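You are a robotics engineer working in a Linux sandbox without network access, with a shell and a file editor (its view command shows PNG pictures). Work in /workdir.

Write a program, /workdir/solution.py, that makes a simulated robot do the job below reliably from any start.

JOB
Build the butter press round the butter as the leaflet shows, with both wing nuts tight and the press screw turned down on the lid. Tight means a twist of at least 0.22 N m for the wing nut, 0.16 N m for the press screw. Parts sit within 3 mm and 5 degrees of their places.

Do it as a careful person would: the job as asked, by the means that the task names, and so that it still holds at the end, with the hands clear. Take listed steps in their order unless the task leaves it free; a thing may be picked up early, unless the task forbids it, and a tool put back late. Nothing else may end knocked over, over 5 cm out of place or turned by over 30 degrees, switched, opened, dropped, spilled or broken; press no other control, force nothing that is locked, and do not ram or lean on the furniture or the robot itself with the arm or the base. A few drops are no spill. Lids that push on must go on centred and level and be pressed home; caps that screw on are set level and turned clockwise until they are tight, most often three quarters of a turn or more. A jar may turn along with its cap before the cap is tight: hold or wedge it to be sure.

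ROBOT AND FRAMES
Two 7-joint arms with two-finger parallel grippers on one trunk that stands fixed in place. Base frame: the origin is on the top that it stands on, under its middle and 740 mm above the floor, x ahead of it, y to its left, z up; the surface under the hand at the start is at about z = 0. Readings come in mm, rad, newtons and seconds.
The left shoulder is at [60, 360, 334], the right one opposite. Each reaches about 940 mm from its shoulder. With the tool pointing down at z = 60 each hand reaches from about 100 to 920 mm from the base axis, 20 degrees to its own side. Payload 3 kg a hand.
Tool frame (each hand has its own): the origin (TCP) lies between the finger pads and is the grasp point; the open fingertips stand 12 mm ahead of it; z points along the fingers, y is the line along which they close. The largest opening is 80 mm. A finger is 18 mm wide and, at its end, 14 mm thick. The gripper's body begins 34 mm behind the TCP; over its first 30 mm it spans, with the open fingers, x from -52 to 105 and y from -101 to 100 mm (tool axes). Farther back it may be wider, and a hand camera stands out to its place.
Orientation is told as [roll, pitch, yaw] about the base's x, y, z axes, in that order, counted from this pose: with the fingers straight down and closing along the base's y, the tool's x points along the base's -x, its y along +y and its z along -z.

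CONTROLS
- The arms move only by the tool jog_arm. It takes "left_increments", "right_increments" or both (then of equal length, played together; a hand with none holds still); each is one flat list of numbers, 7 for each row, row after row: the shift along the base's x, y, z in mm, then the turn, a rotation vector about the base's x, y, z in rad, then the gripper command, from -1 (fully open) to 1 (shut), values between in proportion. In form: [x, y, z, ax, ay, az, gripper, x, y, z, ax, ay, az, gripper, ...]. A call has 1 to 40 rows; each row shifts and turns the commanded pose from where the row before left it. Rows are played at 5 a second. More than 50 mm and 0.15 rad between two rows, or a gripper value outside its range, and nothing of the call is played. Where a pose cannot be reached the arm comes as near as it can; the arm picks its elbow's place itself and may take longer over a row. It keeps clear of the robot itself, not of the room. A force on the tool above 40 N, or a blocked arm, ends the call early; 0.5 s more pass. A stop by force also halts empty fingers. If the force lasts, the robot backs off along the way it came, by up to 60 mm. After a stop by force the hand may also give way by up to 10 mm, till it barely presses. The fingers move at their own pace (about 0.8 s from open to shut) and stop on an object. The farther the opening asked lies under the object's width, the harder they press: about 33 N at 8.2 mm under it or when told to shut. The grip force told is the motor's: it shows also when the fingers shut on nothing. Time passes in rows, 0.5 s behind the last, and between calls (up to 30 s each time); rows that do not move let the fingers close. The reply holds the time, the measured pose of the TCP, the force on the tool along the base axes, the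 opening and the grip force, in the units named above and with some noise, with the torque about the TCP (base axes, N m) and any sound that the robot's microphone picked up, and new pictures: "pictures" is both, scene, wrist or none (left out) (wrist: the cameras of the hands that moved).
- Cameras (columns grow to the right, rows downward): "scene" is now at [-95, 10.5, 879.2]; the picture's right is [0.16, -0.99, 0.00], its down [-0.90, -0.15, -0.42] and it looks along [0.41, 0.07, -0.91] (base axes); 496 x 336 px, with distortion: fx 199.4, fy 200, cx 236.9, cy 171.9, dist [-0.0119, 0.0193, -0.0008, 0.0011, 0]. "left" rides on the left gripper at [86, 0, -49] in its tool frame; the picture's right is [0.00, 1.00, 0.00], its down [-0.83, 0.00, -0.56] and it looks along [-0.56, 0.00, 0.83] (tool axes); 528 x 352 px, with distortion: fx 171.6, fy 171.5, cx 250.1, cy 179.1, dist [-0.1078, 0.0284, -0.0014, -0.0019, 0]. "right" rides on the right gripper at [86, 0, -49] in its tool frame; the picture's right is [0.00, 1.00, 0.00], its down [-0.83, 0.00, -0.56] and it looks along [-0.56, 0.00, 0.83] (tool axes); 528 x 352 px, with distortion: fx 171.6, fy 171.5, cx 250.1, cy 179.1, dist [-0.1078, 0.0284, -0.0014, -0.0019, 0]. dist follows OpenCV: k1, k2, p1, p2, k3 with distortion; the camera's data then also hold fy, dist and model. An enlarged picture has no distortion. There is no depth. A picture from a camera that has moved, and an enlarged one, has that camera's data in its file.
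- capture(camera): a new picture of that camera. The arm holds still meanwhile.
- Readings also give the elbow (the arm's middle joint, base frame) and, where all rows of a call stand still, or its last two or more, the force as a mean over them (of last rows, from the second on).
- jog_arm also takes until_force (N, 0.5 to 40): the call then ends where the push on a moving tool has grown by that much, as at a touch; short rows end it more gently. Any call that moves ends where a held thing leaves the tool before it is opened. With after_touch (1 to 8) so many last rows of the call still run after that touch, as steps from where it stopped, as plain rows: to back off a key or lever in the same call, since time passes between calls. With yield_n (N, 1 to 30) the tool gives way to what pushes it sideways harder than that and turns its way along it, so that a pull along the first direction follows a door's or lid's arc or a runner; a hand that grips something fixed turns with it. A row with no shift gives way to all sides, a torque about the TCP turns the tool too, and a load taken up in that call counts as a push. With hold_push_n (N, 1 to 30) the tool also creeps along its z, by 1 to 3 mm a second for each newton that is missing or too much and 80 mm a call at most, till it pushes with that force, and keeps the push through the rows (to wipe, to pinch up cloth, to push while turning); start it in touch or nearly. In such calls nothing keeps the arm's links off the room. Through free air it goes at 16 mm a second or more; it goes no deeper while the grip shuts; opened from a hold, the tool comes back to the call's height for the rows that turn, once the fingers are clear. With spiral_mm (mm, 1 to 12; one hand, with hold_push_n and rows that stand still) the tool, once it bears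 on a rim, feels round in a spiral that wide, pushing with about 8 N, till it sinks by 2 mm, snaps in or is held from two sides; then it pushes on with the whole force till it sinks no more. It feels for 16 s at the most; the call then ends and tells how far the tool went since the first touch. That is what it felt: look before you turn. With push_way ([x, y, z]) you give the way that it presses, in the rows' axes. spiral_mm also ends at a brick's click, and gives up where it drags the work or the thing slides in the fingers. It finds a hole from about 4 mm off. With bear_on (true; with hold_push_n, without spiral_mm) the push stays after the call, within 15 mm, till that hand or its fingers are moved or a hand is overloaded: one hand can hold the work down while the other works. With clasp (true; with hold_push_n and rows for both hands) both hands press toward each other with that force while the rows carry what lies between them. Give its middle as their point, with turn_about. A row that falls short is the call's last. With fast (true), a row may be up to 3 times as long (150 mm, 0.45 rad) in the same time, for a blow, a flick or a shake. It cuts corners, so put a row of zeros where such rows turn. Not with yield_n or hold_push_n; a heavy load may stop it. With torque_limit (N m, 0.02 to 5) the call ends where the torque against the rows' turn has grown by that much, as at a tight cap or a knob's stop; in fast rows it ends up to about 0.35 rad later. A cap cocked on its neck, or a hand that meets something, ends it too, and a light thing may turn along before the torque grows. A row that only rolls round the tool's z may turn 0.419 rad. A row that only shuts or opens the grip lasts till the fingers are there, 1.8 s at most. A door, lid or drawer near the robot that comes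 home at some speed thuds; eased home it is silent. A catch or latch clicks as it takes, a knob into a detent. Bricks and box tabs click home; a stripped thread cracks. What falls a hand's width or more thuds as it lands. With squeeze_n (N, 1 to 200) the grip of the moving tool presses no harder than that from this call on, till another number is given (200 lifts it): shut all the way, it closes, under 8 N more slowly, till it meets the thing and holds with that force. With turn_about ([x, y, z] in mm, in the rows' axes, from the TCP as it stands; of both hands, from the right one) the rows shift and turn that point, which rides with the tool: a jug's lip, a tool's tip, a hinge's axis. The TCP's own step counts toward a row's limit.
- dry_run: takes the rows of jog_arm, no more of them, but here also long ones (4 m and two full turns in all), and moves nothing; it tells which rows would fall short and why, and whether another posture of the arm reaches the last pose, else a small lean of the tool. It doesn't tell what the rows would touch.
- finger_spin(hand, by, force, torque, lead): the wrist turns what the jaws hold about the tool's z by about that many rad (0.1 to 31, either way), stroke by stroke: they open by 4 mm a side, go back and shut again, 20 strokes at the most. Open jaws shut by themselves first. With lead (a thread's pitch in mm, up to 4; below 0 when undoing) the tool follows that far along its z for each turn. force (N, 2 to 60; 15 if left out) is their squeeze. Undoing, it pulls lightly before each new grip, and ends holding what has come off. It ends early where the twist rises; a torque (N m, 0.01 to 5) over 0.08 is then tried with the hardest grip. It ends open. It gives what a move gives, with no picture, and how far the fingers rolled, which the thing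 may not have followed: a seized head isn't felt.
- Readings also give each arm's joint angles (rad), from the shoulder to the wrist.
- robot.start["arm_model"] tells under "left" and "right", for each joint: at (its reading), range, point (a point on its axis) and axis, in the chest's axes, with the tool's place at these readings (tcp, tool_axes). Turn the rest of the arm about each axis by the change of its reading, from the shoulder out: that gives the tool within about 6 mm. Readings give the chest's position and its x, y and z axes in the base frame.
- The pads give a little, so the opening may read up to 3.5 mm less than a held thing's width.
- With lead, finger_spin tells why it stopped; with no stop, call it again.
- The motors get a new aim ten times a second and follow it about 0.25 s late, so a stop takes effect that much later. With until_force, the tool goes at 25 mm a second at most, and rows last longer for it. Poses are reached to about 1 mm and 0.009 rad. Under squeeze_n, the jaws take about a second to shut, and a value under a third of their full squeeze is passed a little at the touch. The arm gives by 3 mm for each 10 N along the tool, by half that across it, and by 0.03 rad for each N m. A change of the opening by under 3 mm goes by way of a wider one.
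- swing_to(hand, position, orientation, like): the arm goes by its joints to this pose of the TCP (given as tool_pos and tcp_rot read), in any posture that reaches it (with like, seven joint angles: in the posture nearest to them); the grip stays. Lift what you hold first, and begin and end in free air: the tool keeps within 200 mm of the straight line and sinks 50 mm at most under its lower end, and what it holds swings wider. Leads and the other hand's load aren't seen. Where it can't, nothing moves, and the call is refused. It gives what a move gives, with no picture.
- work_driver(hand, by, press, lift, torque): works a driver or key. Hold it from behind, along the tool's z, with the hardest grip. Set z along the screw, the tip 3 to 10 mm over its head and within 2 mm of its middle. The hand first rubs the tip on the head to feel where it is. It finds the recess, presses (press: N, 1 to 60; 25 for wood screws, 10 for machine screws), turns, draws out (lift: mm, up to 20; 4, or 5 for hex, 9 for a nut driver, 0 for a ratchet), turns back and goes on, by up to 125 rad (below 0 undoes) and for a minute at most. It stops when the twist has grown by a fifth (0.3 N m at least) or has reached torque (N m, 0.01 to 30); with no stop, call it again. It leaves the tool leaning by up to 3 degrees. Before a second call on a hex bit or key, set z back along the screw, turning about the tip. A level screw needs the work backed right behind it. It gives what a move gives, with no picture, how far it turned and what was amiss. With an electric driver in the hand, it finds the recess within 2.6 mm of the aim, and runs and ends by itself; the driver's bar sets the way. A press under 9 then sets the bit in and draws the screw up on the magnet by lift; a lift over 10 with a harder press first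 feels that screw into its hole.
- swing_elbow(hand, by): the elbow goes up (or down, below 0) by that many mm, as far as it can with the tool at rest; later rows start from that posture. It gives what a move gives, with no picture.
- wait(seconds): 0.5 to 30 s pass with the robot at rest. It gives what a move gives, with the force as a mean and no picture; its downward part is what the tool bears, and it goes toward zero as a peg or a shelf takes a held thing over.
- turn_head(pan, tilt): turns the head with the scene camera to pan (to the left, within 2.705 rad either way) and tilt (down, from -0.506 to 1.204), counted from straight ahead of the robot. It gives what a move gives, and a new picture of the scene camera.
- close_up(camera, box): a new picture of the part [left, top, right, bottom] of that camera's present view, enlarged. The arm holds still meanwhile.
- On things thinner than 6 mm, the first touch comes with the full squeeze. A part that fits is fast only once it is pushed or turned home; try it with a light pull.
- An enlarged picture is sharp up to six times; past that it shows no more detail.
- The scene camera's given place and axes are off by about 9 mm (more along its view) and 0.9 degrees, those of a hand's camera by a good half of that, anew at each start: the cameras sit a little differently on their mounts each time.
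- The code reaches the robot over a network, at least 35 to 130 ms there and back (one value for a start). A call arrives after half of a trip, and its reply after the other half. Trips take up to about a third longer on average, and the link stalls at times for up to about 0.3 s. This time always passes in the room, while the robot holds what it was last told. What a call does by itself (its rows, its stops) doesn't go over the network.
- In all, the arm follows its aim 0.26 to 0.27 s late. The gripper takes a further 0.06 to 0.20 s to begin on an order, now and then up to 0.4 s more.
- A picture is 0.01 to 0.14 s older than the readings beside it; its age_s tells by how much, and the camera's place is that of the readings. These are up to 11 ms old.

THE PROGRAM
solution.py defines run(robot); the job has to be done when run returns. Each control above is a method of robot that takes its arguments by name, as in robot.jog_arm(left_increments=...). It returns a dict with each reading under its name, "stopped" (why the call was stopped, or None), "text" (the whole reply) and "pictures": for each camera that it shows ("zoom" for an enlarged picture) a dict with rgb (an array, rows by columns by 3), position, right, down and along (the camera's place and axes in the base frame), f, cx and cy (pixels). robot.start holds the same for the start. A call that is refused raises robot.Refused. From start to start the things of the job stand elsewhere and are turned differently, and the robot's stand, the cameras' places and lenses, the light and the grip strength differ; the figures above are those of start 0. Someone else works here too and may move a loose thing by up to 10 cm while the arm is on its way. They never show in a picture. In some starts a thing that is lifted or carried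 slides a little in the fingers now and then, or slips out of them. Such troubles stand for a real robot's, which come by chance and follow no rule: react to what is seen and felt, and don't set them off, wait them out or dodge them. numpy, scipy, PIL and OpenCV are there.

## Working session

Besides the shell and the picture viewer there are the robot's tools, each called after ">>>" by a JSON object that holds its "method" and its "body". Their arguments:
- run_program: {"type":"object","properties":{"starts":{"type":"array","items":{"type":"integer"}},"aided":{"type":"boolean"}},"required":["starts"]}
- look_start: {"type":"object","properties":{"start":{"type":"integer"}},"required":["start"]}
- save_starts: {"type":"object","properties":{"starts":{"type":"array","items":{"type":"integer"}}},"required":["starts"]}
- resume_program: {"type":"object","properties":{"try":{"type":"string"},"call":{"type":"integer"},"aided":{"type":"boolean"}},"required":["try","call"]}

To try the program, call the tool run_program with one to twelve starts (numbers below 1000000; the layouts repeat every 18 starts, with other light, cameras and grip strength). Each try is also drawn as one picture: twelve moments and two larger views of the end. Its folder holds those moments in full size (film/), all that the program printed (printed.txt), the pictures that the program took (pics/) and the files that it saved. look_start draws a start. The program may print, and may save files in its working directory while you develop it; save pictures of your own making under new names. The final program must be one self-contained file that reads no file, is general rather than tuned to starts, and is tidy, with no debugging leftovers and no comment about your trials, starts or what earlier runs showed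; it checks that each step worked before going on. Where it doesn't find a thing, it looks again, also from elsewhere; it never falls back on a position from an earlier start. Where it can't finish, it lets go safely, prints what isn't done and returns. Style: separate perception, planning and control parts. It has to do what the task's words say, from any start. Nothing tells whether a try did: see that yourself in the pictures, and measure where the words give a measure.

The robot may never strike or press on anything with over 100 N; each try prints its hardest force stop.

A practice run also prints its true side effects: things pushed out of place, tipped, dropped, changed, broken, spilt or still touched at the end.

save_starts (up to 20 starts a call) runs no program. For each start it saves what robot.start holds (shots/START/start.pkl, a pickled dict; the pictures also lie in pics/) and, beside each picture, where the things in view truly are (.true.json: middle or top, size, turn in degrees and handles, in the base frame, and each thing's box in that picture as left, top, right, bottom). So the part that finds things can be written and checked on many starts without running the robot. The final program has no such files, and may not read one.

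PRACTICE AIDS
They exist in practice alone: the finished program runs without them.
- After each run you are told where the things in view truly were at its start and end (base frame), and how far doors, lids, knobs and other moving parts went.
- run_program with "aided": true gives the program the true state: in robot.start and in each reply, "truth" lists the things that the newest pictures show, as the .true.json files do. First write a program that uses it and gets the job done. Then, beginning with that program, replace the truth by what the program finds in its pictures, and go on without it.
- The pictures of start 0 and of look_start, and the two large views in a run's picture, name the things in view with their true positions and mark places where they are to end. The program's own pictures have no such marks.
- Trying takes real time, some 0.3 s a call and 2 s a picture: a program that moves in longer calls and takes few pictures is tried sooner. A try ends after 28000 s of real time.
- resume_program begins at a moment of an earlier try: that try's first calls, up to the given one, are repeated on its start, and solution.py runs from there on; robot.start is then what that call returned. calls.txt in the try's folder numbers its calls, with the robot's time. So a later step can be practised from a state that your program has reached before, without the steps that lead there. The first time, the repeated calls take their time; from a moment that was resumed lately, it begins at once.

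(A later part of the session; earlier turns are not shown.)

View /workdir/tmp/ends054.png

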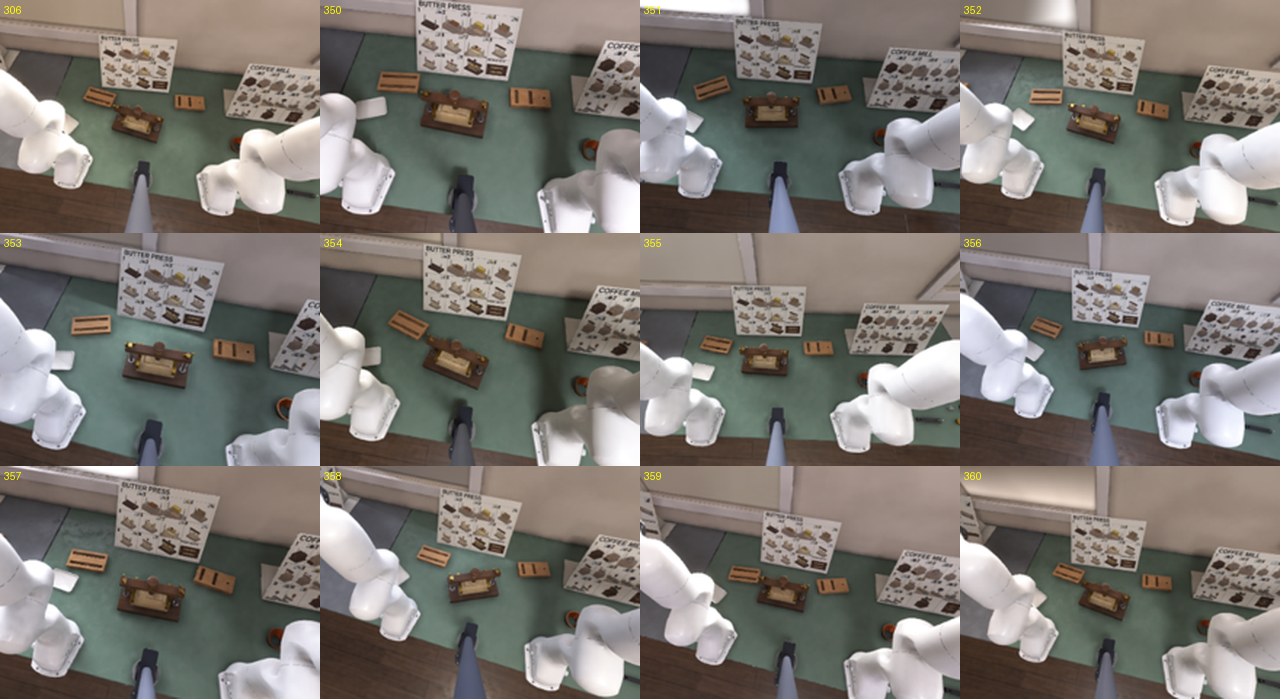

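```bash
cd /workdir && grep -n -i "force on\|above 40\|blocked\|stop " runs/051_start337/log.txt | grep -vi "torque grew" | cut -c1-260 | head; for d in runs/05[1-3]_start*/ runs/046_start*/; do grep -H -i "stop " $d/log.txt 2>/dev/null | grep -vi "torque grew\|grew by\|grown" | cut -c1-230; done | head -20; cat src/e_control.py
```

```text
297: 589 1086.2 stop stopped in row 1 (right hand): the held thing left the tool; the commanded pose is now the measured one [297.2 -159.2 37.1] [-0.20 -0.60 0.20] [-0.02 0.00 -0.02]
321: 644 1184.3 stop stopped in row 12 (right hand): the force on the tool passed its limit at 40 N (the readings are from after the stop); the commanded pose is now the measured one [299.9 -157.5 12.9] [-0.10 -0.10 -0.80] [0.02 0.01 0.00]
runs/051_start332//log.txt: 258  509.4 stop stopped in row 10 (right hand): the held thing left the tool; the commanded pose is now the measured one [213.4 -103.0 186.4] [-0.30 -0.30 -0.70] [0.03 -0.02 0.07]
runs/051_start337//log.txt: 589 1086.2 stop stopped in row 1 (right hand): the held thing left the tool; the commanded pose is now the measured one [297.2 -159.2 37.1] [-0.20 -0.60 0.20] [-0.02 0.00 -0.02]
runs/051_start337//log.txt: 644 1184.3 stop stopped in row 12 (right hand): the force on the tool passed its limit at 40 N (the readings are from after the stop); the commanded pose is now the measured one [299.9 -157.5 12.9] [-0.
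runs/051_start339//log.txt:  65  128.8 stop stopped in row 9 (right hand): the held thing left the tool; the commanded pose is now the measured one [242.1 291.6 193.9] [-0.20 0.40 1.00] [-0.03 0.02 0.03]
runs/051_start340//log.txt:  62  131.3 stop stopped in row 22 (right hand): the held thing left the tool; the commanded pose is now the measured one [274.5 68.4 58.1] [0.00 0.20 0.80] [-0.01 0.01 -0.01]
runs/051_start340//log.txt: 203  389.6 stop stopped in row 6 (left hand): the held thing left the tool; the commanded pose is now the measured one [471.3 -261.2 99.8] [0.10 0.30 0.80] [0.01 0.01 0.01]
runs/046_start306//log.txt: 599 1117.7 stop stopped in row 10 (right hand): the held thing left the tool; the commanded pose is now the measured one [475.5 -271.1 243.3] [-1.30 1.20 0.60] [0.01 0.02 -0.03]
runs/046_start318//log.txt: 386  749.4 stop stopped in row 12 (left hand): the held thing left the tool; the commanded pose is now the measured one [317.3 -243.1 210.9] [0.90 -0.30 -0.10] [0.05 0.00 -0.01]
runs/046_start319//log.txt:  49  101.2 stop stopped in row 19 (right hand): the held thing left the tool; the commanded pose is now the measured one [205.2 160.2 159.7] [0.40 -0.50 -0.40] [0.01 0.06 -0.02]
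runs/046_start326//log.txt:  43   90.1 stop stopped in row 9 (left hand): the arm was blocked (arm near the other arm); the commanded pose is now the measured one [299.8 291.0 184.1] [-0.30 -0.70 -1.30] [0.00 0.02 0.01]


# ======================================================================================
# Control
# ======================================================================================

class Trouble(Exception):
    """A step did not go as planned; it may be tried again."""


class Blocked(Trouble):
    """The arm did not get where it was sent."""


class Dropped(Trouble):
    """The held part left the fingers."""


class Hand:
    """One arm with its gripper and its camera.

    The robot takes steps, not poses, so aim keeps count of the pose that the hand was last sent to.
    A stop makes that count unsure; doubt is its variance, against that of the hand's arrivals.
    """

    def __init__(self, robot, side):
        self.robot, self.side, self.sign = robot, side, 1 if side == "left" else -1
        self.arm = Arm(robot.start["arm_model"][side], np.array(robot.start["chest position"]))
        self.read(robot.start)
        self.aim, self.doubt, self.opening = self.pose, 1.0, 80.0
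        self.barred = []        # the poses near which a swing met something
        self.mount = Thing("camera mount", None)
        self.lens = robot.start["pictures"][side]
        self.camera = inverse(self.pose) @ View(self.lens, self.mount).stated
        self.front = shift(480, self.sign * 300, 400) @ DOWN
        self.rest = shift(-60, self.sign * 880, 420) @ turn(z=self.sign * 1.8) @ DOWN

    def read(self, reply):
        self.pose = shift(*reply[f"{self.side}_tool_pos"])
        self.pose[:3, :3] = Rotation.from_euler("xyz", reply[f"{self.side}_tcp_rot"]).as_matrix() @ DOWN[:3, :3]
        self.joints = np.array(reply[f"{self.side}_joint angles"])
        self.width = reply[f"{self.side}_grip_width"]
        self.force = np.array(reply[f"{self.side}_force"])
        self.torque = np.array(reply[f"{self.side}_ft_torque"])

    def here(self):
        return Route([self.aim], self.joints)

    def increments(self, poses):
        rows = [[*difference(a, b), 1 - self.opening / 40] for a, b in zip([self.aim] + poses, poses)]
        return {f"{self.side}_increments": np.ravel(rows).tolist()}

    def can_follow(self, route):
        """Asks the robot whether it could go this way."""
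        poses = route.poses[::-int(np.ceil(len(route.poses) / 40))][::-1]
        try:
            text = self.robot.dry_run(**self.increments(poses))["text"]
        except self.robot.Refused:
            return True     # too long to be asked in one piece; each move is still checked as it ends
        note('dry', text[:200] if "every row" not in text else 'ok')  # DEBUG
        return "every row is in reach" in text

    def lose_count(self):
        self.aim, self.doubt = self.pose, 6.0

    def play(self, poses, **options):
        """Goes through the poses, one a row. Tells why the move was stopped, or None."""
        for first in range(0, len(poses), 40):
            batch = poses[first:first + 40]
            try:
                reply = self.robot.jog_arm(**self.increments(batch), **options)
            except self.robot.Refused as refusal:
                raise Trouble(f"a move was refused ({refusal})") from None
            self.read(reply)
            self.aim = batch[-1]
            self.reply = reply  # DEBUG
            if reply["stopped"]:
                "row's line" in reply["stopped"] or note('stop', reply["stopped"], self.pose[:3, 3], self.force, self.torque)  # DEBUG
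                self.lose_count()
                if "left the tool" in reply["stopped"]:
                    raise Dropped("the part slipped out of the fingers")
                return reply["stopped"]
        return None

    def travel(self, poses):
        """A move through free air, which must arrive. Where it arrives sets the aim right."""
        for _ in range(2):
            end = poses[-1]
            if self.play(poses + [end]):
                raise Blocked("the hand met something on its way")
            error, trust = difference(end, self.pose), self.doubt / (self.doubt + 1)
            if norm(error[:3]) > 3 or norm(error[3:]) > .02: note('off', error, self.doubt, self.joints)  # DEBUG
            if norm(error[:3]) > 12 or norm(error[3:]) > 0.1:
                self.lose_count()
                raise Blocked("the arm fell short")
            if norm(error[:3]) > 3.5 or norm(error[3:]) > 0.025:
                trust = 0.85
            self.aim, self.doubt = advance(end, trust * error), trust + 0.02
            if trust * norm(error[:3]) < 1:
                return
            poses = path(self.aim, end)

    def go(self, pose):
        self.travel(path(self.aim, pose))

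    def go_by(self, *waypoints):
        """Goes through waypoints, bending round the shoulder and turning the way that the wrist can."""
        self.travel(self.arm.through(self.here(), waypoints).poses[1:] or [self.aim])

    def try_swing(self, pose):
        if any(norm(difference(pose, other) * [1, 1, 1, 100, 100, 100]) < 50 for other in self.barred):
            return False
        angles = Rotation.from_matrix((pose @ DOWN)[:3, :3]).as_euler("xyz")
        try:
            reply = self.robot.swing_to(hand=self.side, position=pose[:3, 3].tolist(), orientation=angles.tolist(),
                                        like=self.arm.posture(pose).joints.tolist())
        except self.robot.Refused:
            note('refused', self.side, self.pose[:3, 3], pose[:3, 3])  # DEBUG
            return False
        self.read(reply)
        self.aim, self.doubt = pose, 0.2
        if np.abs(self.joints - self.arm.posture(pose).joints).max() > .3: note('swing', self.side, difference(self.pose, pose), self.joints - self.arm.posture(pose).joints)  # DEBUG
        if reply["stopped"]:
            note('swing stopped', reply["stopped"], self.pose[:3, 3], self.joints)  # DEBUG
            self.barred += [pose] * (norm((pose - self.pose)[:3, 3]) < 100)
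            self.lose_count()
            raise Blocked("the hand met something on its way")
        return True

    def withdraw(self):
        """Takes the hand up to where it can swing; if the other arm is in the way, it first draws back from it."""
        for _ in range(4):
            try:
                return self.go_by(self.arm.over(self.aim, max(self.aim[2, 3], 210)), self.arm.ready(self.aim))
            except Blocked:
                self.play(path(self.aim, shift(*35 * unit((self.front - self.aim)[:2, 3])) @ self.aim))
        raise Blocked("the arm is stuck")

    def swing(self, pose):
        """Takes the empty hand to a pose high up, with the arm in its usual posture; tells whether it could."""
        if self.pose[2, 3] < READY_HEIGHT - 10:
            self.withdraw()
        if self.aim[0, 3] > SWING_FRONT:
            self.go(self.arm.drawn_in(self.aim))
        near = self.arm.drawn_in(pose)
        for stop in self.arm.round_shoulder(self.aim, near):
            self.try_swing(stop)
        swung = self.try_swing(near) or self.try_swing(self.front) and self.try_swing(near)
        if swung and near is not pose:
            self.go(pose)
        return swung

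    def retire(self):
        """Takes the hand out of the other one's way."""
        if norm(self.pose[:3, 3] - self.rest[:3, 3]) > 20:
            self.swing(self.rest)

    def touch(self, pose, force, row=4.0):
        """Goes slowly and straight toward a pose; tells whether it met something on the way."""
        start, way, doubt = self.aim, difference(self.aim, pose), self.doubt
        stopped = self.play(path(start, pose, row=(row, 0.05), eased=False), until_force=force)
        if stopped and "on the row's line" in stopped:
            on_line = advance(start, way * (difference(start, self.pose)[:3] @ way[:3]) / (way[:3] @ way[:3]))
            if norm(difference(on_line, self.pose)[:3]) < 2:
                self.aim, self.doubt = on_line, doubt + 1
        return bool(stopped)

    def bear(self, poses, force):
        """Goes through the poses while the fingertips keep pressing on what is under them."""
        self.play([self.aim] * 3 + poses, hold_push_n=force, push_way=[0, 0, -1], until_force=3 * force)
        self.lose_count()

    def ease(self, pose):
        """Goes gently and straight to a pose."""
        self.travel(path(self.aim, pose, row=(8, 0.1)))

    def set_opening(self, opening, **options):
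        self.opening = float(np.clip(opening, 0, 80))
        if self.play([self.aim], **options):
            self.play([self.aim], **options)

    def twist(self, axis, drop, torque, row):
        """Turns half a turn clockwise about an upright axis; tells whether it ended early, at this torque.

        Once the work resists, the hand goes on by small steps and measures at rest.
        """
        start = self.aim
        if not self.play(stroke(start, axis, -np.pi, drop, row), torque_limit=torque / 2):
            return False
        done = np.pi / 2 - wrap(hand_heading(self.aim) - hand_heading(start) + np.pi / 2)
        for _ in np.arange(done, np.pi + 0.25, 0.04):
            self.play(stroke(self.aim, axis, -0.04) * 3)
            note('  creep', wrap(hand_heading(self.pose) - hand_heading(start)), self.torque, self.force, self.width)  # DEBUG
            if self.torque[2] > torque:
                return True
        return False

    def look(self, points):
        """An undistorted close-up that shows the points as large as can be."""
        local = apply(inverse(self.pose @ self.camera), points)
        rays = (local[:, :2] / local[:, 2:].clip(min=1)).clip(-1.6, 1.6)
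        square = (rays ** 2).sum(1, keepdims=True).clip(max=2.5)
        k1, k2 = self.lens["dist"][:2]
        pixels = rays * (1 + k1 * square + k2 * square ** 2) * self.lens["f"] + [self.lens["cx"], self.lens["cy"]]
        whole = np.array(self.lens["rgb"].shape[1::-1], float)
        low, high = pixels.min(0).clip(0, whole), pixels.max(0).clip(0, whole)
        size = whole * np.clip(((high - low) / whole).max(), 1 / 6, 1)
        corner = ((low + high - size) / 2).clip(0, whole - size)
        reply = self.robot.close_up(camera=self.side, box=np.r_[corner, corner + size].round().astype(int).tolist())
        fingers = Thing("fingers", visible_hand(self.width), self.pose)
        return View(reply["pictures"]["zoom"], self.mount, [fingers])
```

```bash
cd /workdir && cat src/f_job.py | grep -v "# DEBUG"
```

```text
# ======================================================================================
# The job
# ======================================================================================

MOUNT_PLAY = np.array([5, 5, 10, 0.012, 0.012, 0.012])      # how far a camera may sit from its stated pose
PRESS_PLAY = np.array([3, 3, 0.3, 0.002, 0.002, 0.03])
SWAY = np.array([1, 1, 1, 0.005, 0.005, 0.003])             # how far one camera may disagree with the other
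HEAVIEST = 5.0                                              # N; more than any one part weighs
MIDDLE = 336, 60                                            # of the table
VANTAGES = (0, 0), (-80, 50), (60, -50), (-80, -70)         # shifts of the views over it, for a second look
# The distances, headings and pitches from which a hand may look at a lost part.
INSPECTION = [(430, 0, 0.596)] + [(460, yaw, 0.03) for yaw in (1.2, -1.2, 0, 2.2, -2.2, 0.6, -0.6)]
# Where, beside its seat, a part that catches is tried.
SEARCH = [(0, 0), (0, 0), (1.2, 0), (-1.2, 0), (0, 1.2), (0, -1.2), (1.3, 1.3), (-1.3, -1.3), (1.3, -1.3), (-1.3, 1.3),
          (2.4, 0), (-2.4, 0)]


class Workplace:
    """Keeps track of the things on the table, and takes the hands' cameras to where they see them."""

    def __init__(self, robot):
        self.hands = self.left, self.right = Hand(robot, "left"), Hand(robot, "right")
        self.press = None       # the board with all that is built on it
        self.built = []         # those parts, in the board's frame
        self.tipped = []        # which of its pieces lean in their grooves
        self.things = []        # all else on the table
        self.lost = {}          # the parts that may lie anyhow, and the poses in which they were last seen
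        self.open_seats = {name: list(step.seats) for name, step in STEPS.items()}

    @property
    def scene(self):
        return [self.press, TRUNK, WALL] + self.things

    @property
    def pieces(self):
        """The press as separate things."""
        board = Thing("board", KINDS["board"].shape, self.press.pose, KINDS["board"])
        return [board] + [part.at(self.press.pose @ part.pose) for part in self.built]

    def parts(self, step):
        parts = [thing for thing in self.things if thing.name == step.name]
        if not parts:
            raise Trouble(f"the {step.name} was not found")
        return parts

    def missing(self, name, found):
        return len(self.open_seats.get(name, [name])) - sum(thing.name == name for thing in found)

    def lose(self, part, *earlier_poses):
        self.things = [thing for thing in self.things if thing is not part]
        self.lost[part.name] = [part.pose, *earlier_poses]

    def book(self, part, seat):
        """Counts a part as built in."""
        self.things.remove(part)
        self.built.append(part.at(seat))
        self.press.shape = self.press.shape.joined(part.shape, seat)
        seats = self.open_seats[part.name]
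        del seats[int(np.argmin([norm((other - seat)[:3, 3]) for other in seats]))]

    def take_turn(self, hand):
        for other in self.hands:
            if other is not hand:
                other.retire()

    def overview(self, hand, x, y):
        """A view from high above a point of the table."""
        self.take_turn(hand)
        hand.swing(camera_over(np.array([x + 64, y, 0]), 440, 0, 0.596, hand.camera))
        hand.set_opening(80)
        return hand.look([(x + a, y + b, 0) for a in span(240) for b in span(340)])

    def inspect(self, point, radius):
        """Up to three views of a point's surroundings, from far apart."""
        hand, views = self.left if point[1] > 40 else self.right, []
        self.take_turn(hand)
        for distance, yaw, pitch in INSPECTION:
            pose = camera_over(point, distance, hand.sign * yaw, pitch, hand.camera)
            wanted = len(views) < 3 and all(norm((pose @ hand.camera)[:3, 3] - view.eye) > 200 for view in views)
            if wanted and hand.arm.can_pose(pose, Obstacles(self.scene)) and hand.swing(pose):
                hand.set_opening(80)
                views.append(hand.look(point + list(itertools.product(span(radius), span(radius), (-20, 40)))))
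        return views

    def side_views(self, hand, seat, points):
        """A view of points over a seat from the other hand, nearly level; none if it can't be had."""
        other = self.left if hand is self.right else self.right
        for yaw in -1.9, -2.25:
            pose = camera_over(np.r_[seat[:2, 3], 135], 430, other.sign * yaw, -0.52, other.camera)
            there = norm((other.pose - pose)[:3, 3]) < 20
            if there or other.arm.can_pose(pose, Obstacles(self.scene)) and other.swing(pose):
                if other.opening < 80:
                    other.set_opening(80)
                view = other.look(points)
                view.mount = other.mount.at(other.mount.pose)
                view.fingers.append(Thing("hand", hand_shape(hand.width), hand.pose))
                fit([view], [self.press], {view.mount: SWAY}, self.scene)
                if agreement([view], self.press, self.scene) > 0.45:
                    return [view]
        return []

    def calibrate(self):
        """Finds the board, and from views round it how the two cameras really sit."""
        views, self.press = [], None
        for hand in self.hands:
            hand.mount.pose = shift()
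            if hand.pose[0, 3] > 0:
                hand.go(hand.front)
        for hand in self.hands:
            views.append(self.overview(hand, *MIDDLE))
            self.press = self.press or detect([PlanView(views[-1])], "board", [], least=0.3)
            if not self.press:
                raise Trouble("the board was not found")
            middle = apply(self.press.pose, [0, 0, 40])
            for yaw, pitch in (-1.4, 0.45), (0.3, 0.05):
                hand.go(camera_over(middle, 300, hand.sign * yaw, pitch, hand.camera))
                views.append(hand.look(apply(self.press.pose, self.press.shape.corners())))
        loose = {self.press: ON_TABLE, self.left.mount: MOUNT_PLAY, self.right.mount: MOUNT_PLAY}
        fit(views, [self.press], loose, [self.press], 12)
        scores = [agreement([view], self.press, []) for view in views]
        if min(scores) < 0.5:
            raise Trouble("the views of the board do not agree")

    def find_press(self, plan):
        if settle([plan.view], self.press, self.scene) < 0.5:
            board = detect([plan], "board", [], least=0.25)
            if not board:
                raise Trouble("the press was not found")
            turns = round(wrap(heading(self.press.pose) - heading(board.pose)) / np.pi)
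            self.press.pose = board.pose @ turn(z=turns * np.pi)
            settle([plan.view], self.press, [], reach=20)
        self.check_sides(plan.view)

    def check_press(self, view):
        before = self.press.pose
        fit([view], [self.press], {self.press: PRESS_PLAY}, self.scene)
        score = agreement([view], self.press, self.scene)
        self.press.pose = levelled(self.press.pose, 0) if score > 0.35 else before
        if score <= 0.35:
            raise Trouble("the press is not where it was")
        self.check_sides(view)

    def check_sides(self, view):
        """Until a clamp holds them, a part that catches may tip the sides outward, and they stay so."""
        pieces = [] if any(part.name == "clamp" for part in self.built) else self.pieces
        self.tipped = [number for number, piece in enumerate(pieces)
                       if piece.name == "side" and has_tipped(view, piece, pieces + self.things)]

    def search(self, plans, name, found):
        """Looks closely wherever a missing part may lie, till it is seen; else None."""
        scene, standing = self.pieces + found[1:], detect(plans, name, found)
        former = self.lost.get(name, [shift(*MIDDLE)])
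        hints = former + [self.press.pose @ seat for seat in self.open_seats[name]]
        hints += [standing.pose] if standing else []
        beneath = [landing(pose[:3, 3] + 20 * UP, np.r_[pose[:2, 3], 14], scene) for pose in former]
        seen = []
        for point in ([standing.centre()] if standing else []) + suspects(plans, name, scene, beneath)[:4] + beneath:
            if all(norm(point - other) > 35 for other in seen):
                seen.append(point)
                views = self.inspect(point, np.ptp(KINDS[name].shape.corners(), axis=0).max() / 2 + 50)
                part = len(views) > 1 and locate(views, name, scene, point, hints)
                if part:
                    return part
        return None

    def take_stock(self, x, y):
        """Lists anew all that is on the table, from views over and beside a point."""
        plans = [PlanView(self.overview(hand, x, y + aside))
                 for hand, aside in ((self.right, 0), (self.right, -300), (self.left, 300))]
        self.find_press(plans[0])
        found, moved = [self.press] + [leaflet for plan in plans for leaflet in plan.leaflets()], {}
        for thing in [thing for thing in self.things if thing.kind]:
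            if not is_upright(thing.pose):
                self.lose(thing)
            elif still_there(plans, thing, self.scene):
                found.append(thing)
            else:
                moved[thing.name] = [thing.pose]
        for name in list(KINDS)[1:]:
            for _ in range(0 if name in self.lost else self.missing(name, found)):
                thing = detect(plans, name, found)
                found += [thing] if thing else []
        self.lost = {**moved, **self.lost}
        for name in STEPS:
            for _ in range(self.missing(name, found)):
                found += filter(None, [self.search(plans, name, found)])
        self.lost = {name: poses for name, poses in self.lost.items() if name in STEPS and self.missing(name, found)}
        self.things = found[1:] + [box for plan in plans for box in plan.clutter(found + [ARM_FEET])]

    def survey(self):
        """Looks over the table, and while a part is missing, again from elsewhere."""
        for vantage in VANTAGES:
            self.take_stock(*np.add(MIDDLE, vantage))
            if not any(self.missing(name, self.things) for name in STEPS):
                return

    def look_closely(self, hand, part, spin=0.0):
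        view, before = hand.look(part.surroundings(20)), part.pose
        score = settle([view], part, self.scene, 5, spin)
        if score < part.kind.faintest - 0.1 * is_stray(part):
            part.pose = before
            raise Trouble(f"the {part.name} is not where it was")
        if norm(difference(before, part.pose)[3:]) > 0.5:
            raise Trouble(f"the {part.name} is turned")


class Job(Workplace):
    """Works through the leaflet."""

    def __init__(self, robot):
        super().__init__(robot)
        self.plan = None        # the plan that is being carried out
        self.failed = []        # the plans that the arm could not follow, or that need not be tried twice

    def planner(self, step):
        return Planner(step, self.open_seats[step.name], self.hands, self.scene)

    # ---- Taking and carrying ----

    def get_ready(self, searches):
        """The first plan that the robot finds within its reach, with the hand swung to its beginning; or None."""
        for plans in searches:
            refused = []
            for plan in (plan for plan in plans if not any(map(plan.is_like, refused + self.failed))):
                self.take_turn(plan.hand)
                if plan.hand.swing(plan.route.poses[0]) and plan.hand.can_follow(plan.route):
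                    self.plan = plan
                    return plan
                refused.append(plan)
                if len(refused) > 9:
                    break
        return None

    def approach(self, plan):
        """Brings the open fingers near the part, after a close look at it."""
        hand, part, grip = plan.hand, plan.part, plan.grip
        hand.opening = grip.opening
        hand.go_by(*hand.arm.way_down(part.pose @ plan.grasp, grip.backed(part.pose @ plan.grasp))[:2])
        self.look_closely(hand, part)
        hand.go_by(grip.backed(part.pose @ plan.grasp))
        plan.origin = part.pose

    def take(self, plan):
        hand, part = plan.hand, plan.part
        self.approach(plan)
        if hand.touch(part.pose @ plan.grasp, 5) and norm((hand.pose - part.pose @ plan.grasp)[:3, 3]) > 2.5:
            raise Trouble(f"the fingers met something beside the {part.name}")
        hand.set_opening(0, squeeze_n=STEPS[part.name].squeeze)
        if not plan.grip.narrowest < hand.width < plan.grip.width + 2.5:
            raise Trouble(f"the fingers did not get the {part.name}")
        plan.held = inverse(hand.pose) @ part.pose
        plan.held[1, 3] = inverse(plan.grasp)[1, 3]

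    def carry(self, plan):
        """Lifts the held part, and brings it over its goal."""
        hand = plan.hand
        hand.ease(raised(hand.aim, plan.grip.depth))
        if hand.force[2] < -HEAVIEST:
            raise Blocked(f"the {plan.part.name} hangs on to something")
        hand.travel(path(hand.aim, plan.crossing[0]) + plan.crossing[1:])
        if not plan.holds:
            raise Dropped("the part slipped out of the fingers")

    def release(self, plan, opening=0):
        hand, plan.held = plan.hand, None
        hand.set_opening(max(opening, hand.width + RELEASE_GAP, plan.grip.width + RELEASE_GAP))
        hand.ease(plan.grip.backed(hand.aim))
        hand.go_by(hand.arm.outward(raised(hand.aim, 40)))

    def set_down(self, plan, goal, height):
        """Lowers the held part from so high above a goal till it rests, and lets it go."""
        hand, place = plan.hand, goal @ inverse(plan.held)
        hand.go(raised(place, height))
        if hand.touch(raised(place, -8), 4, row=2.5) and (hand.pose - place)[2, 3] > 3:
            hand.touch(raised(place, -8), 6, row=2)
        plan.part.pose = goal
        self.release(plan)

    def drag(self, plan):
        """Sets the fingertips on the part, or round a boss on it, and slides it over the mat."""
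        hand, part, grip = plan.hand, plan.part, plan.grip
        self.approach(plan)
        if not hand.touch(raised(part.pose @ plan.grasp, -8), 2, row=2):
            raise Trouble(f"the {part.name} is not where it was")
        if grip.gap:
            hand.set_opening(grip.width - 3)
        held = inverse(hand.pose) @ part.pose
        hand.bear(plan.pull(hand.aim, plan.goal @ inverse(held)), 5)
        part.pose = shift(*(hand.pose @ held - plan.goal)[:2, 3]) @ plan.goal
        hand.set_opening(grip.opening)
        hand.ease(grip.backed(hand.aim))
        hand.go_by(hand.arm.outward(raised(hand.aim, LOOK_HEIGHT - grip.depth)))

    def move_aside(self, plan):
        """Drags, carries or turns a part to where it is easier to take, and sees how it has come to rest."""
        if plan.grip.drags:
            self.drag(plan)
        else:
            self.take(plan)
            self.carry(plan)
            self.set_down(plan, plan.goal, plan.hover)
        if plan.grip in STEPS[plan.part.name].aside:
            self.look_closely(plan.hand, plan.part, spin=0.4)
            self.plan = None
        else:
            self.failed.append(plan)
            self.lose(plan.part)
            self.plan = None
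            self.survey()

    def clear_crossbar(self):
        """Takes the crossbar from behind the board while it can be had, if the mould will be in the hand's way."""
        step, later = STEPS["crossbar"], [Thing("mould", MOULD, self.press.pose)]
        for _ in range(4):
            planner, bar = self.planner(step), self.parts(step)[0]
            if not is_stray(bar) and next(planner.within(self.scene + later).fittings([bar], EASY), None):
                return
            plan = self.get_ready([planner.detours(bar, later), planner.detours(bar)]
                                  + [planner.rescues(bar), planner.tugs(bar)] * is_stray(bar))
            if not plan:
                return
            self.move_aside(plan)

    def straighten(self, number):
        """Stands up a side that has tipped, by closing the fingers gently where it ought to be."""
        pieces = self.pieces
        planner, side = self.planner(STEPS["side"]).within(pieces + self.scene[1:]), pieces[number]
        plan = self.get_ready([planner.moves(STRAIGHTENING_GRIP, side, [(0, side.pose)], DESPERATE)])
        if plan:
            hand = plan.hand
            hand.opening = plan.grip.opening
            hand.go_by(*hand.arm.way_down(plan.pick, plan.grip.backed(plan.pick))[:3])
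            if not hand.touch(plan.pick, 5):
                hand.set_opening(0, squeeze_n=7)
            self.release(plan)
            self.check_press(hand.look(self.press.surroundings(0)))
            self.plan = None

    # ---- Fitting ----

    def sight(self, plan, seat, gripped, from_aside):
        """Measures the held part against the press, if need be also with the other hand's camera."""
        hand, part, goal = plan.hand, plan.part, self.press.pose @ seat
        part.pose = hand.pose @ gripped
        points = np.vstack([part.surroundings(8), part.at(goal).surroundings(8),
                            apply(self.press.pose, [(x, y, TOP) for x in span(80) for y in span(45)])])
        views = [hand.look(points)]
        self.check_press(views[0])
        views += self.side_views(hand, goal, points) if from_aside else []
        score = fit_held(views, part, self.scene, hand.pose)
        plan.held = inverse(hand.pose) @ part.pose
        slide, home = plan.held @ inverse(gripped), self.press.pose @ seat @ inverse(plan.held)
        slid = abs(slide[2, 3]) + 40 * abs(rotation_vector(slide)[1])
        cramped = slid > 1 and crowding(home, hand.width + RELEASE_GAP, Obstacles([self.press])) > DESPERATE
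        if score < part.kind.faintest or slid > 11 or cramped:
            raise Trouble(f"the {part.name} has shifted in the fingers")

    def push_home(self, step, hand, home):
        """Lowers the held part from above its seat; tells whether it got there."""
        hand.go(raised(home, step.entry + 5))
        if step.entry > step.lead_in and hand.touch(raised(home, step.lead_in + 3), 4):
            return False
        if not hand.touch(raised(home, step.lead_in - 5), step.push, row=1.5):
            hand.touch(raised(home, -6), step.push, row=3)
        for _ in range(2):
            gap = (hand.pose - home)[2, 3]
            if step.thread + 1.2 < gap < step.lead_in - 1:      # it has entered and binds: give way to its guides
                hand.play([shift(*0.3 * hand.force[:2]) @ hand.aim] * 2)
                hand.touch(raised(hand.aim, -gap - 6), 1.5 * step.push, row=1.5)
        return (hand.pose - home)[2, 3] < step.thread + 1.8

    def insert(self, plan, seat):
        """Tries the part on its seat, and if it catches, a little beside it."""
        hand, step, gripped = plan.hand, plan.step, plan.held
        for attempt, offset in enumerate(SEARCH):
            self.sight(plan, seat, gripped, from_aside=step.edge_on or attempt > 0)
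            if attempt and self.tipped:
                raise Trouble("a side of the mould has tipped")
            home = self.press.pose @ shift(*offset) @ seat @ inverse(plan.held)
            arrived, gap = self.push_home(step, hand, home), (hand.pose - home)[2, 3]
            if arrived:
                plan.part.pose = raised(self.press.pose @ seat, gap)
                return
            hand.ease(raised(hand.aim, plan.hover - gap))
        raise Trouble(f"the {step.name} does not go in")

    def spare_butter(self, hand):
        """Raises fingertips that have come down to the butter's top, as they would drag it along when they open."""
        lift = BUTTER_TOP + 2.2 + tip_depth(lean(hand.pose)) - hand.pose[2, 3]
        if lift > 0 and not self.open_seats["butter"]:
            hand.play([raised(hand.aim, lift)] * 2)

    def tighten(self, plan, seat):
        """Turns a threaded part down, half a turn to each grip, till it holds its torque."""
        hand, step, part, plan.held = plan.hand, plan.step, plan.part, None     # its thread bears it now
        home = self.press.pose @ seat
        axis, gap = home[:3, 3], (part.pose - home)[2, 3]
        for _ in range(int(2 * (step.thread + 5) / step.pitch) + 4):
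            start, brisk = hand.pose, lean(hand.aim) < 0.02 and gap > 1 + step.pitch
            tight = hand.twist(axis, step.pitch / 2 + 0.4, step.torque, 0.3 if brisk else 0.1)
            gap += (hand.pose - start)[2, 3]
            part.pose = raised(home, gap) @ turn(z=hand_heading(hand.pose) - hand_heading(start))
            if tight:
                return
            hand.set_opening(TURNING_OPENING)
            end = turn_about(axis, -np.pi) @ raised(home @ plan.grasp, max(gap, 1))
            hand.travel(path(hand.aim, end) + stroke(end, axis, np.pi, row=0.4))
            hand.set_opening(0)
            if hand.width < plan.grip.narrowest:
                raise Dropped(f"the {step.name} came off")
        raise Trouble(f"the {step.name} does not get tight")

    def verify(self, hand, part, seat):
        """Counts a part as built in, if it is seen on its seat."""
        step, views = STEPS[part.name], [hand.look(self.press.surroundings(0))]
        self.check_press(views[0])
        if step.thread:     # it may have turned less than the fingers
            part.pose = self.press.pose @ shift(*seat[:3, 3]) @ turn(z=heading(part.pose) - heading(self.press.pose))
            settle(views, part, self.scene, spin=0.7)
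            seat = shift(*seat[:3, 3]) @ turn(z=heading(part.pose) - heading(self.press.pose))
        part.pose = self.press.pose @ seat
        if step.edge_on:
            views += self.side_views(hand, part.pose, np.vstack([part.surroundings(8), self.press.surroundings(-25)]))
        wanted = part.centre()
        score, error = fit_seated(views, part, self.scene), part.centre() - wanted
        beside, above = norm(error[:2]) > step.tolerance, abs(error[2]) > (5 if len(views) == 1 else 2.5)
        if score < part.kind.faintest - 0.1 or beside or above:
            raise Trouble(f"the {part.name} is not seen in its place")
        self.book(part, seat)

    def build_in(self, plan, set_on):
        """Brings a part to its seat, unless it is set on already, and tightens it if it has a thread."""
        step, seat = plan.step, inverse(self.press.pose) @ plan.goal
        self.take(plan)
        if not set_on:
            self.carry(plan)
            self.insert(plan, seat)
            self.spare_butter(plan.hand)
        if plan.grip.slants:        # a slanting hand cannot turn it
            self.release(plan)
        else:
            if step.thread:
                self.tighten(plan, seat)
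            self.release(plan, TURNING_OPENING if step.thread else 0)
            self.verify(plan.hand, plan.part, seat)
        self.plan = None

    def fit_part(self, step):
        """Fits the next part of a step. One that has fallen over or is hard to take is first stood up or moved."""
        for number in self.tipped:
            self.straighten(number)
        count = len(self.built)
        for moves in range(8):
            planner, parts = self.planner(step), self.parts(step)
            seated = [part for part in parts if planner.seat_of(part) is not None]
            if seated and not step.thread:
                self.book(seated[0], inverse(self.press.pose) @ planner.seat_of(seated[0]))
            else:
                searches = [planner.fittings(seated, DESPERATE)] if seated else planner.searches(parts, moves < 3)
                plan = self.get_ready(searches)
                if not plan:
                    raise Trouble(f"no hand can bring the {step.name} to its place")
                if plan.step:
                    self.build_in(plan, plan.part in seated)
                else:
                    self.move_aside(plan)
            if len(self.built) > count:
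                return
        raise Trouble(f"the {step.name} stays hard to take")

    # ---- After trouble ----

    def park(self, plan):
        """Sets a held part down on a free spot."""
        parking = next(self.planner(STEPS[plan.part.name]).parkings(plan), None)
        if not parking:
            raise Trouble("there is no free spot")
        plan.hand.travel(path(plan.hand.aim, parking.crossing[0]) + parking.crossing[1:])
        self.set_down(plan, parking.goal, parking.hover)

    def put_back(self, plan):
        """Takes a held part back along the way that it came."""
        hand, way = plan.hand, plan.crossing
        nearest = int(np.argmin([norm(difference(hand.aim, pose) * [1, 1, 0.3, 100, 100, 100]) for pose in way]))
        hand.ease(raised(hand.aim, max((way[nearest] - hand.aim)[2, 3], 1)))
        hand.travel(path(hand.aim, way[nearest]) + way[nearest::-1])
        self.set_down(plan, plan.origin, plan.grip.depth)

    def lower(self, plan):
        """Sets a held part down on whatever is under it."""
        plan.hand.touch(raised(plan.hand.aim, -plan.part.at(plan.hand.aim @ plan.held).bottom() - 5), 4)
        plan.part.pose = plan.hand.pose @ plan.held
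        self.release(plan)

    def back_off(self, doubtful):
        """Sets a held part down and frees the fingers. A part that was touched, or is doubtful, counts as lost."""
        plan, self.plan = self.plan, None
        if not plan:
            return
        self.take_turn(plan.hand)
        for way_out in [self.park] * (plan not in self.failed) + [self.put_back, self.lower]:
            if plan.holds:
                with contextlib.suppress(Trouble):
                    way_out(plan)
        hand = plan.hand
        if plan.held is not None:
            plan.part.pose = hand.pose @ plan.held
        if plan.origin is not None:
            self.lose(plan.part, plan.origin)
        elif doubtful:
            self.lose(plan.part)
        if hand.opening < hand.width + 2:
            hand.set_opening(hand.width + RELEASE_GAP)
        hand.play(path(hand.aim, plan.grip.backed(hand.aim), row=(8, 0.1)))

    def persist(self, action, *arguments):
        """Tries an action, and after trouble again with a fresh look over the table."""
        troubles = []
        while True:
            try:
                if troubles and self.things:
                    self.back_off(doubtful=len(troubles) > 1)
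                    self.survey()
                return action(*arguments)
            except Trouble as trouble:
                print(f"Trouble: {trouble}.")
                troubles.append(str(trouble))
                if isinstance(trouble, Blocked) and self.plan:
                    self.failed.append(self.plan)
                if troubles.count(troubles[-1]) > 4 or len(troubles) > 12:
                    raise

    # ---- From start to end ----

    def work(self):
        if not self.things:
            self.persist(self.calibrate)
            self.persist(self.survey)
        for step in STEPS.values():
            if step.name == "butter" and self.open_seats["butter"]:
                self.persist(self.clear_crossbar)
            while self.open_seats[step.name]:
                self.persist(self.fit_part, step)

    def leave(self):
        """Lets go of all, and takes the hands away."""
        for action in functools.partial(self.back_off, doubtful=False), self.left.retire, self.right.retire:
            try:
                action()
            except Exception as trouble:
                print(f"Trouble on leaving: {trouble}.")


def run(robot):
    job = Job(robot)
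    try:
        job.work()
        print("The press is built, and the nuts and the screw are tight.")
    except Exception as trouble:        # whatever went wrong, the hands must let go
        left = ", ".join(name for name, seats in job.open_seats.items() for _ in seats)
        print(f"Not finished: {trouble}. Not fitted: {left}.")
    job.leave()
```

```bash
cd /workdir && cat > tmp/cl.py <<'EOF'
import sys
L=[l.split() for l in open(f'/workdir/runs/{sys.argv[1]}/calls.txt')]
a=int(sys.argv[2]); b=int(sys.argv[3]) if len(sys.argv)>3 else 9999
t=0;o=[]
for n,x,_,name,*r in L:
    d=float(x)-t;t=float(x)
    if a<=int(n)<=b:
        if name=='swing_to' and o and not o[-1].startswith(('S','\n')): o.append(f'\n[{n}]')
        o.append({'jog_arm':f'{d:.1f}','swing_to':'S','close_up':'C','dry_run':'D'}.get(name,name))
print(' '.join(o))
EOF
for s in 351 355; do echo == $s; python tmp/cl.py 054_start$s 1; done
```

```text
== 351
1.8 2.9 
[3] S S S 0.8 C 4.9 C 5.3 C 2.1 
[13] S S S S S 1.6 C 4.4 C 5.3 C 2.3 
[25] S 0.9 C 
[28] S 0.9 C 
[31] S S S S 0.9 C 
[37] S S S S S D 3.9 C 1.7 1.4 1.8 1.4 5.9 C 1.3 2.0 1.4 1.3 1.4 1.2 C 4.2 
[59] S D 2.9 C 1.7 1.9 1.1 8.5 1.6 1.3 1.0 1.5 C 5.4 
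[73] S S S S S D 4.0 C 1.4 2.2 1.9 2.0 8.7 2.2 C 1.3 1.9 1.0 2.1 1.2 C 6.7 
[95] S D 2.2 C 1.8 2.2 2.9 0.9 1.4 1.5 2.2 
[106] S S S S S 2.1 C 
[113] S 1.6 C 
[116] S S S S 1.4 C 
[122] S 0.9 C 
[125] S 0.8 C 
[128] S 0.8 C 
[131] S D 2.5 C 1.8 1.6 1.2 1.7 6.4 C 
[141] S S C 1.8 3.5 1.8 1.4 1.8 1.6 1.3 C C 
[153] S S 2.6 
[156] S D 2.5 C 1.7 1.7 1.2 1.6 8.7 3.8 C 
[167] S S C 1.8 3.6 1.8 1.6 1.0 1.3 1.6 1.3 C C 
[180] S S 2.4 
[183] S D 2.4 C 1.3 1.9 1.2 1.9 4.8 C 
[193] S S C 1.8 2.0 5.1 1.1 1.0 1.9 1.4 C C 
[205] S S 2.2 
[208] S D 2.4 C 1.4 1.8 1.3 1.8 5.5 C 
[218] S S C 1.7 2.1 5.1 1.1 1.1 1.8 1.3 C C 2.7 
[231] S S S S D 2.6 C 1.6 1.4 1.3 1.4 4.5 C 
[244] S S 1.4 C 1.7 2.1 2.7 1.1 1.4 1.3 C C 
[256] S S 2.4 
[259] S D 3.4 C 1.6 1.4 1.3 1.4 5.6 C 
[269] S S C 1.7 2.2 3.0 1.0 1.4 1.4 C C 
[280] S S 2.2 
[283] S D 2.9 C 1.4 1.9 1.3 1.8 6.1 C 1.3 2.0 1.8 1.0 1.9 1.4 C 2.6 
[301] S S S S S D 3.7 C 1.6 1.7 1.5 1.6 4.1 C 
[315] S S 2.1 C 1.8 2.0 3.1 1.0 1.6 1.3 C C 
[327] S S 2.2 
[330] S D 3.0 C 1.4 2.1 1.2 1.9 5.4 C 1.3 2.2 1.0 1.5 2.9 1.7 2.6 1.2 2.9 1.3 2.6 1.5 2.8 1.7 2.7 1.4 2.9 1.6 2.7 1.4 3.0 1.6 2.8 1.2 2.9 1.7 2.6 1.4 2.9 1.2 2.7 1.2 2.9 1.2 2.7 1.6 2.9 1.3 2.6 1.2 7.1 1.2 2.6 1.3 7.1 1.2 2.6 1.5 7.0 1.2 2.7 1.2 1.6 1.3 1.2 1.3 1.2 1.2 1.3 1.2 1.3 1.2 1.3 1.2 1.3 1.2 1.3 1.2 1.2 1.3 1.2 1.3 1.2 1.9 1.0 1.2 C 2.0 
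[418] S D 3.6 C 1.5 2.0 1.5 1.9 5.8 C 1.3 2.2 2.8 1.7 2.7 1.2 2.8 1.7 2.6 1.5 2.8 1.7 2.6 1.3 2.8 1.7 2.6 1.4 3.1 1.7 2.6 1.7 3.0 1.6 2.7 1.2 2.8 1.7 2.6 1.5 2.8 1.7 2.6 1.4 2.9 1.6 2.7 1.4 2.9 1.8 2.7 1.7 7.0 1.6 2.7 1.2 7.1 1.7 2.6 1.4 1.5 1.3 1.2 1.3 1.3 1.2 1.3 1.2 1.3 1.2 1.3 1.2 1.2 1.3 1.2 1.3 1.2 2.0 1.2 1.3 1.2 1.3 1.2 2.0 1.9 1.2 C 2.0 
[506] S S S S D 2.4 C 1.4 1.8 1.6 1.9 5.8 C 1.3 2.0 2.0 2.8 1.5 2.6 1.0 1.8 2.9 1.0 2.7 1.7 2.8 1.1 2.6 1.8 2.8 1.1 2.6 1.8 2.8 1.7 2.6 1.8 3.0 1.2 2.7 1.6 7.0 1.5 2.6 1.8 6.6 1.3 1.3 1.2 1.2 1.3 1.2 1.1 1.8 1.3 C 2.1 
[563] S S S
== 355
2.2 2.8 
[3] S S S 1.5 C 4.7 C 5.2 C 2.0 
[13] S S S S S 1.6 C 4.2 C 5.2 C 2.1 
[25] S 0.8 C 
[28] S 0.8 C 
[31] S S S S 1.5 C 
[37] S S S S S D 3.8 C 1.5 1.4 1.5 1.4 8.6 1.9 C 1.2 2.0 1.1 1.5 1.4 1.1 C 5.5 
[60] S S S S S D 2.8 C 1.6 1.9 1.5 2.8 1.9 1.9 1.0 1.4 C 6.2 
[78] S D 2.8 C 1.6 1.6 0.9 1.6 6.2 0.9 1.7 1.0 1.6 1.1 C 6.3 
[94] S D 2.9 C 1.5 2.2 1.6 1.9 8.8 2.9 C 1.1 1.8 1.1 C 
[109] S S 0.9 C 1.7 1.8 1.5 1.9 1.2 C 
[119] S S 2.4 
[122] S D 2.4 C 1.7 1.6 1.2 1.5 6.0 C 
[132] S S C 1.7 3.4 1.8 1.3 1.0 1.4 1.6 1.1 C C 
[145] S S 2.6 
[148] S D 2.4 C 1.7 1.5 1.2 1.6 8.6 2.5 C 
[159] S S C 1.7 3.4 1.8 1.3 1.0 2.0 1.0 1.3 1.6 1.2 C C 2.7 
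[175] S S S D 2.4 C 1.3 1.8 0.9 1.8 5.4 C 
[187] S S 1.4 C 1.7 2.0 5.0 1.0 1.7 1.2 C C 
[199] S S 2.1 1.0 
[203] S D 3.2 C 1.3 1.8 1.2 1.8 4.5 C 
[213] S S C 1.7 1.9 5.1 0.9 1.8 1.2 C C 
[224] S S 2.2 
[227] S D 3.2 C 1.5 1.1 1.0 1.4 6.0 C 
[237] S S C 1.6 2.0 2.8 1.4 1.3 1.2 C C 
[248] S S 2.1 
[251] S D 3.4 C 1.5 1.4 1.2 1.4 4.7 C 
[261] S S C 1.7 1.9 2.7 0.9 2.0 1.0 1.7 1.2 1.4 1.1 C C 
[276] S S 2.2 
[279] S D 2.8 C 1.4 1.8 0.9 1.8 6.4 C 1.2 2.0 1.6 1.0 1.8 1.1 C 2.3 
[297] S S S S S D 3.8 C 1.6 1.5 1.6 1.5 4.4 C 
[311] S S 1.6 C 1.8 1.9 3.0 1.0 1.6 1.2 C C 
[323] S S 2.0 
[326] S D 3.6 C 1.3 2.0 1.2 1.7 5.6 C 1.2 2.1 2.8 1.2 2.6 1.3 2.8 1.2 2.6 1.1 2.8 1.6 2.6 1.4 2.7 1.2 2.6 1.4 2.7 1.2 2.6 1.4 2.7 1.2 2.6 1.4 2.7 1.2 2.6 1.6 2.8 1.5 2.6 1.2 2.8 1.1 2.6 1.4 2.7 1.2 2.6 1.2 7.0 1.2 2.5 1.4 7.0 1.3 2.6 1.4 1.3 1.2 1.2 1.2 1.1 1.2 1.2 1.1 1.2 1.2 1.2 1.1 1.2 1.2 1.2 1.1 1.2 1.2 1.1 1.2 1.2 1.2 1.1 1.2 1.8 1.2 C 2.3 
[414] S D 3.6 C 1.3 2.0 0.9 1.8 5.3 1.0 1.8 1.2 1.7 1.2 C 2.2 
[430] S D 1.8 C 1.4 1.9 1.0 1.8 3.4 C 1.3 2.0 1.0 1.1 1.0 1.4 2.9 1.1 2.6 1.0 1.3 2.8 1.6 2.6 1.4 2.7 1.6 2.6 1.4 2.7 1.6 2.6 1.4 2.7 1.2 2.6 1.2 2.7 1.2 2.6 1.2 2.7 1.6 2.6 1.4 2.8 1.6 2.6 1.4 2.8 1.1 2.6 1.2 6.9 1.6 2.6 1.6 6.9 1.5 2.5 1.4 7.0 1.2 2.6 1.3 1.6 1.2 1.1 1.2 1.2 1.2 1.1 1.2 1.2 1.1 1.2 1.2 1.1 1.2 1.2 1.2 1.1 1.2 1.2 1.2 1.1 1.2 1.8 1.1 1.0 C 1.9 
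[522] S S S S D 2.3 C 1.3 1.8 1.7 1.8 5.5 C 1.2 2.0 1.9 2.8 1.0 2.5 1.7 2.8 1.4 2.6 1.5 2.8 1.4 2.6 1.7 2.8 0.9 2.6 1.7 2.8 1.0 2.5 1.7 2.8 1.2 2.6 1.5 7.0 1.4 2.6 1.8 6.5 1.2 1.2 1.1 1.2 1.2 1.1 1.2 1.2 1.2 0.9 1.8 1.2 C 1.8 
[581] S S S
```

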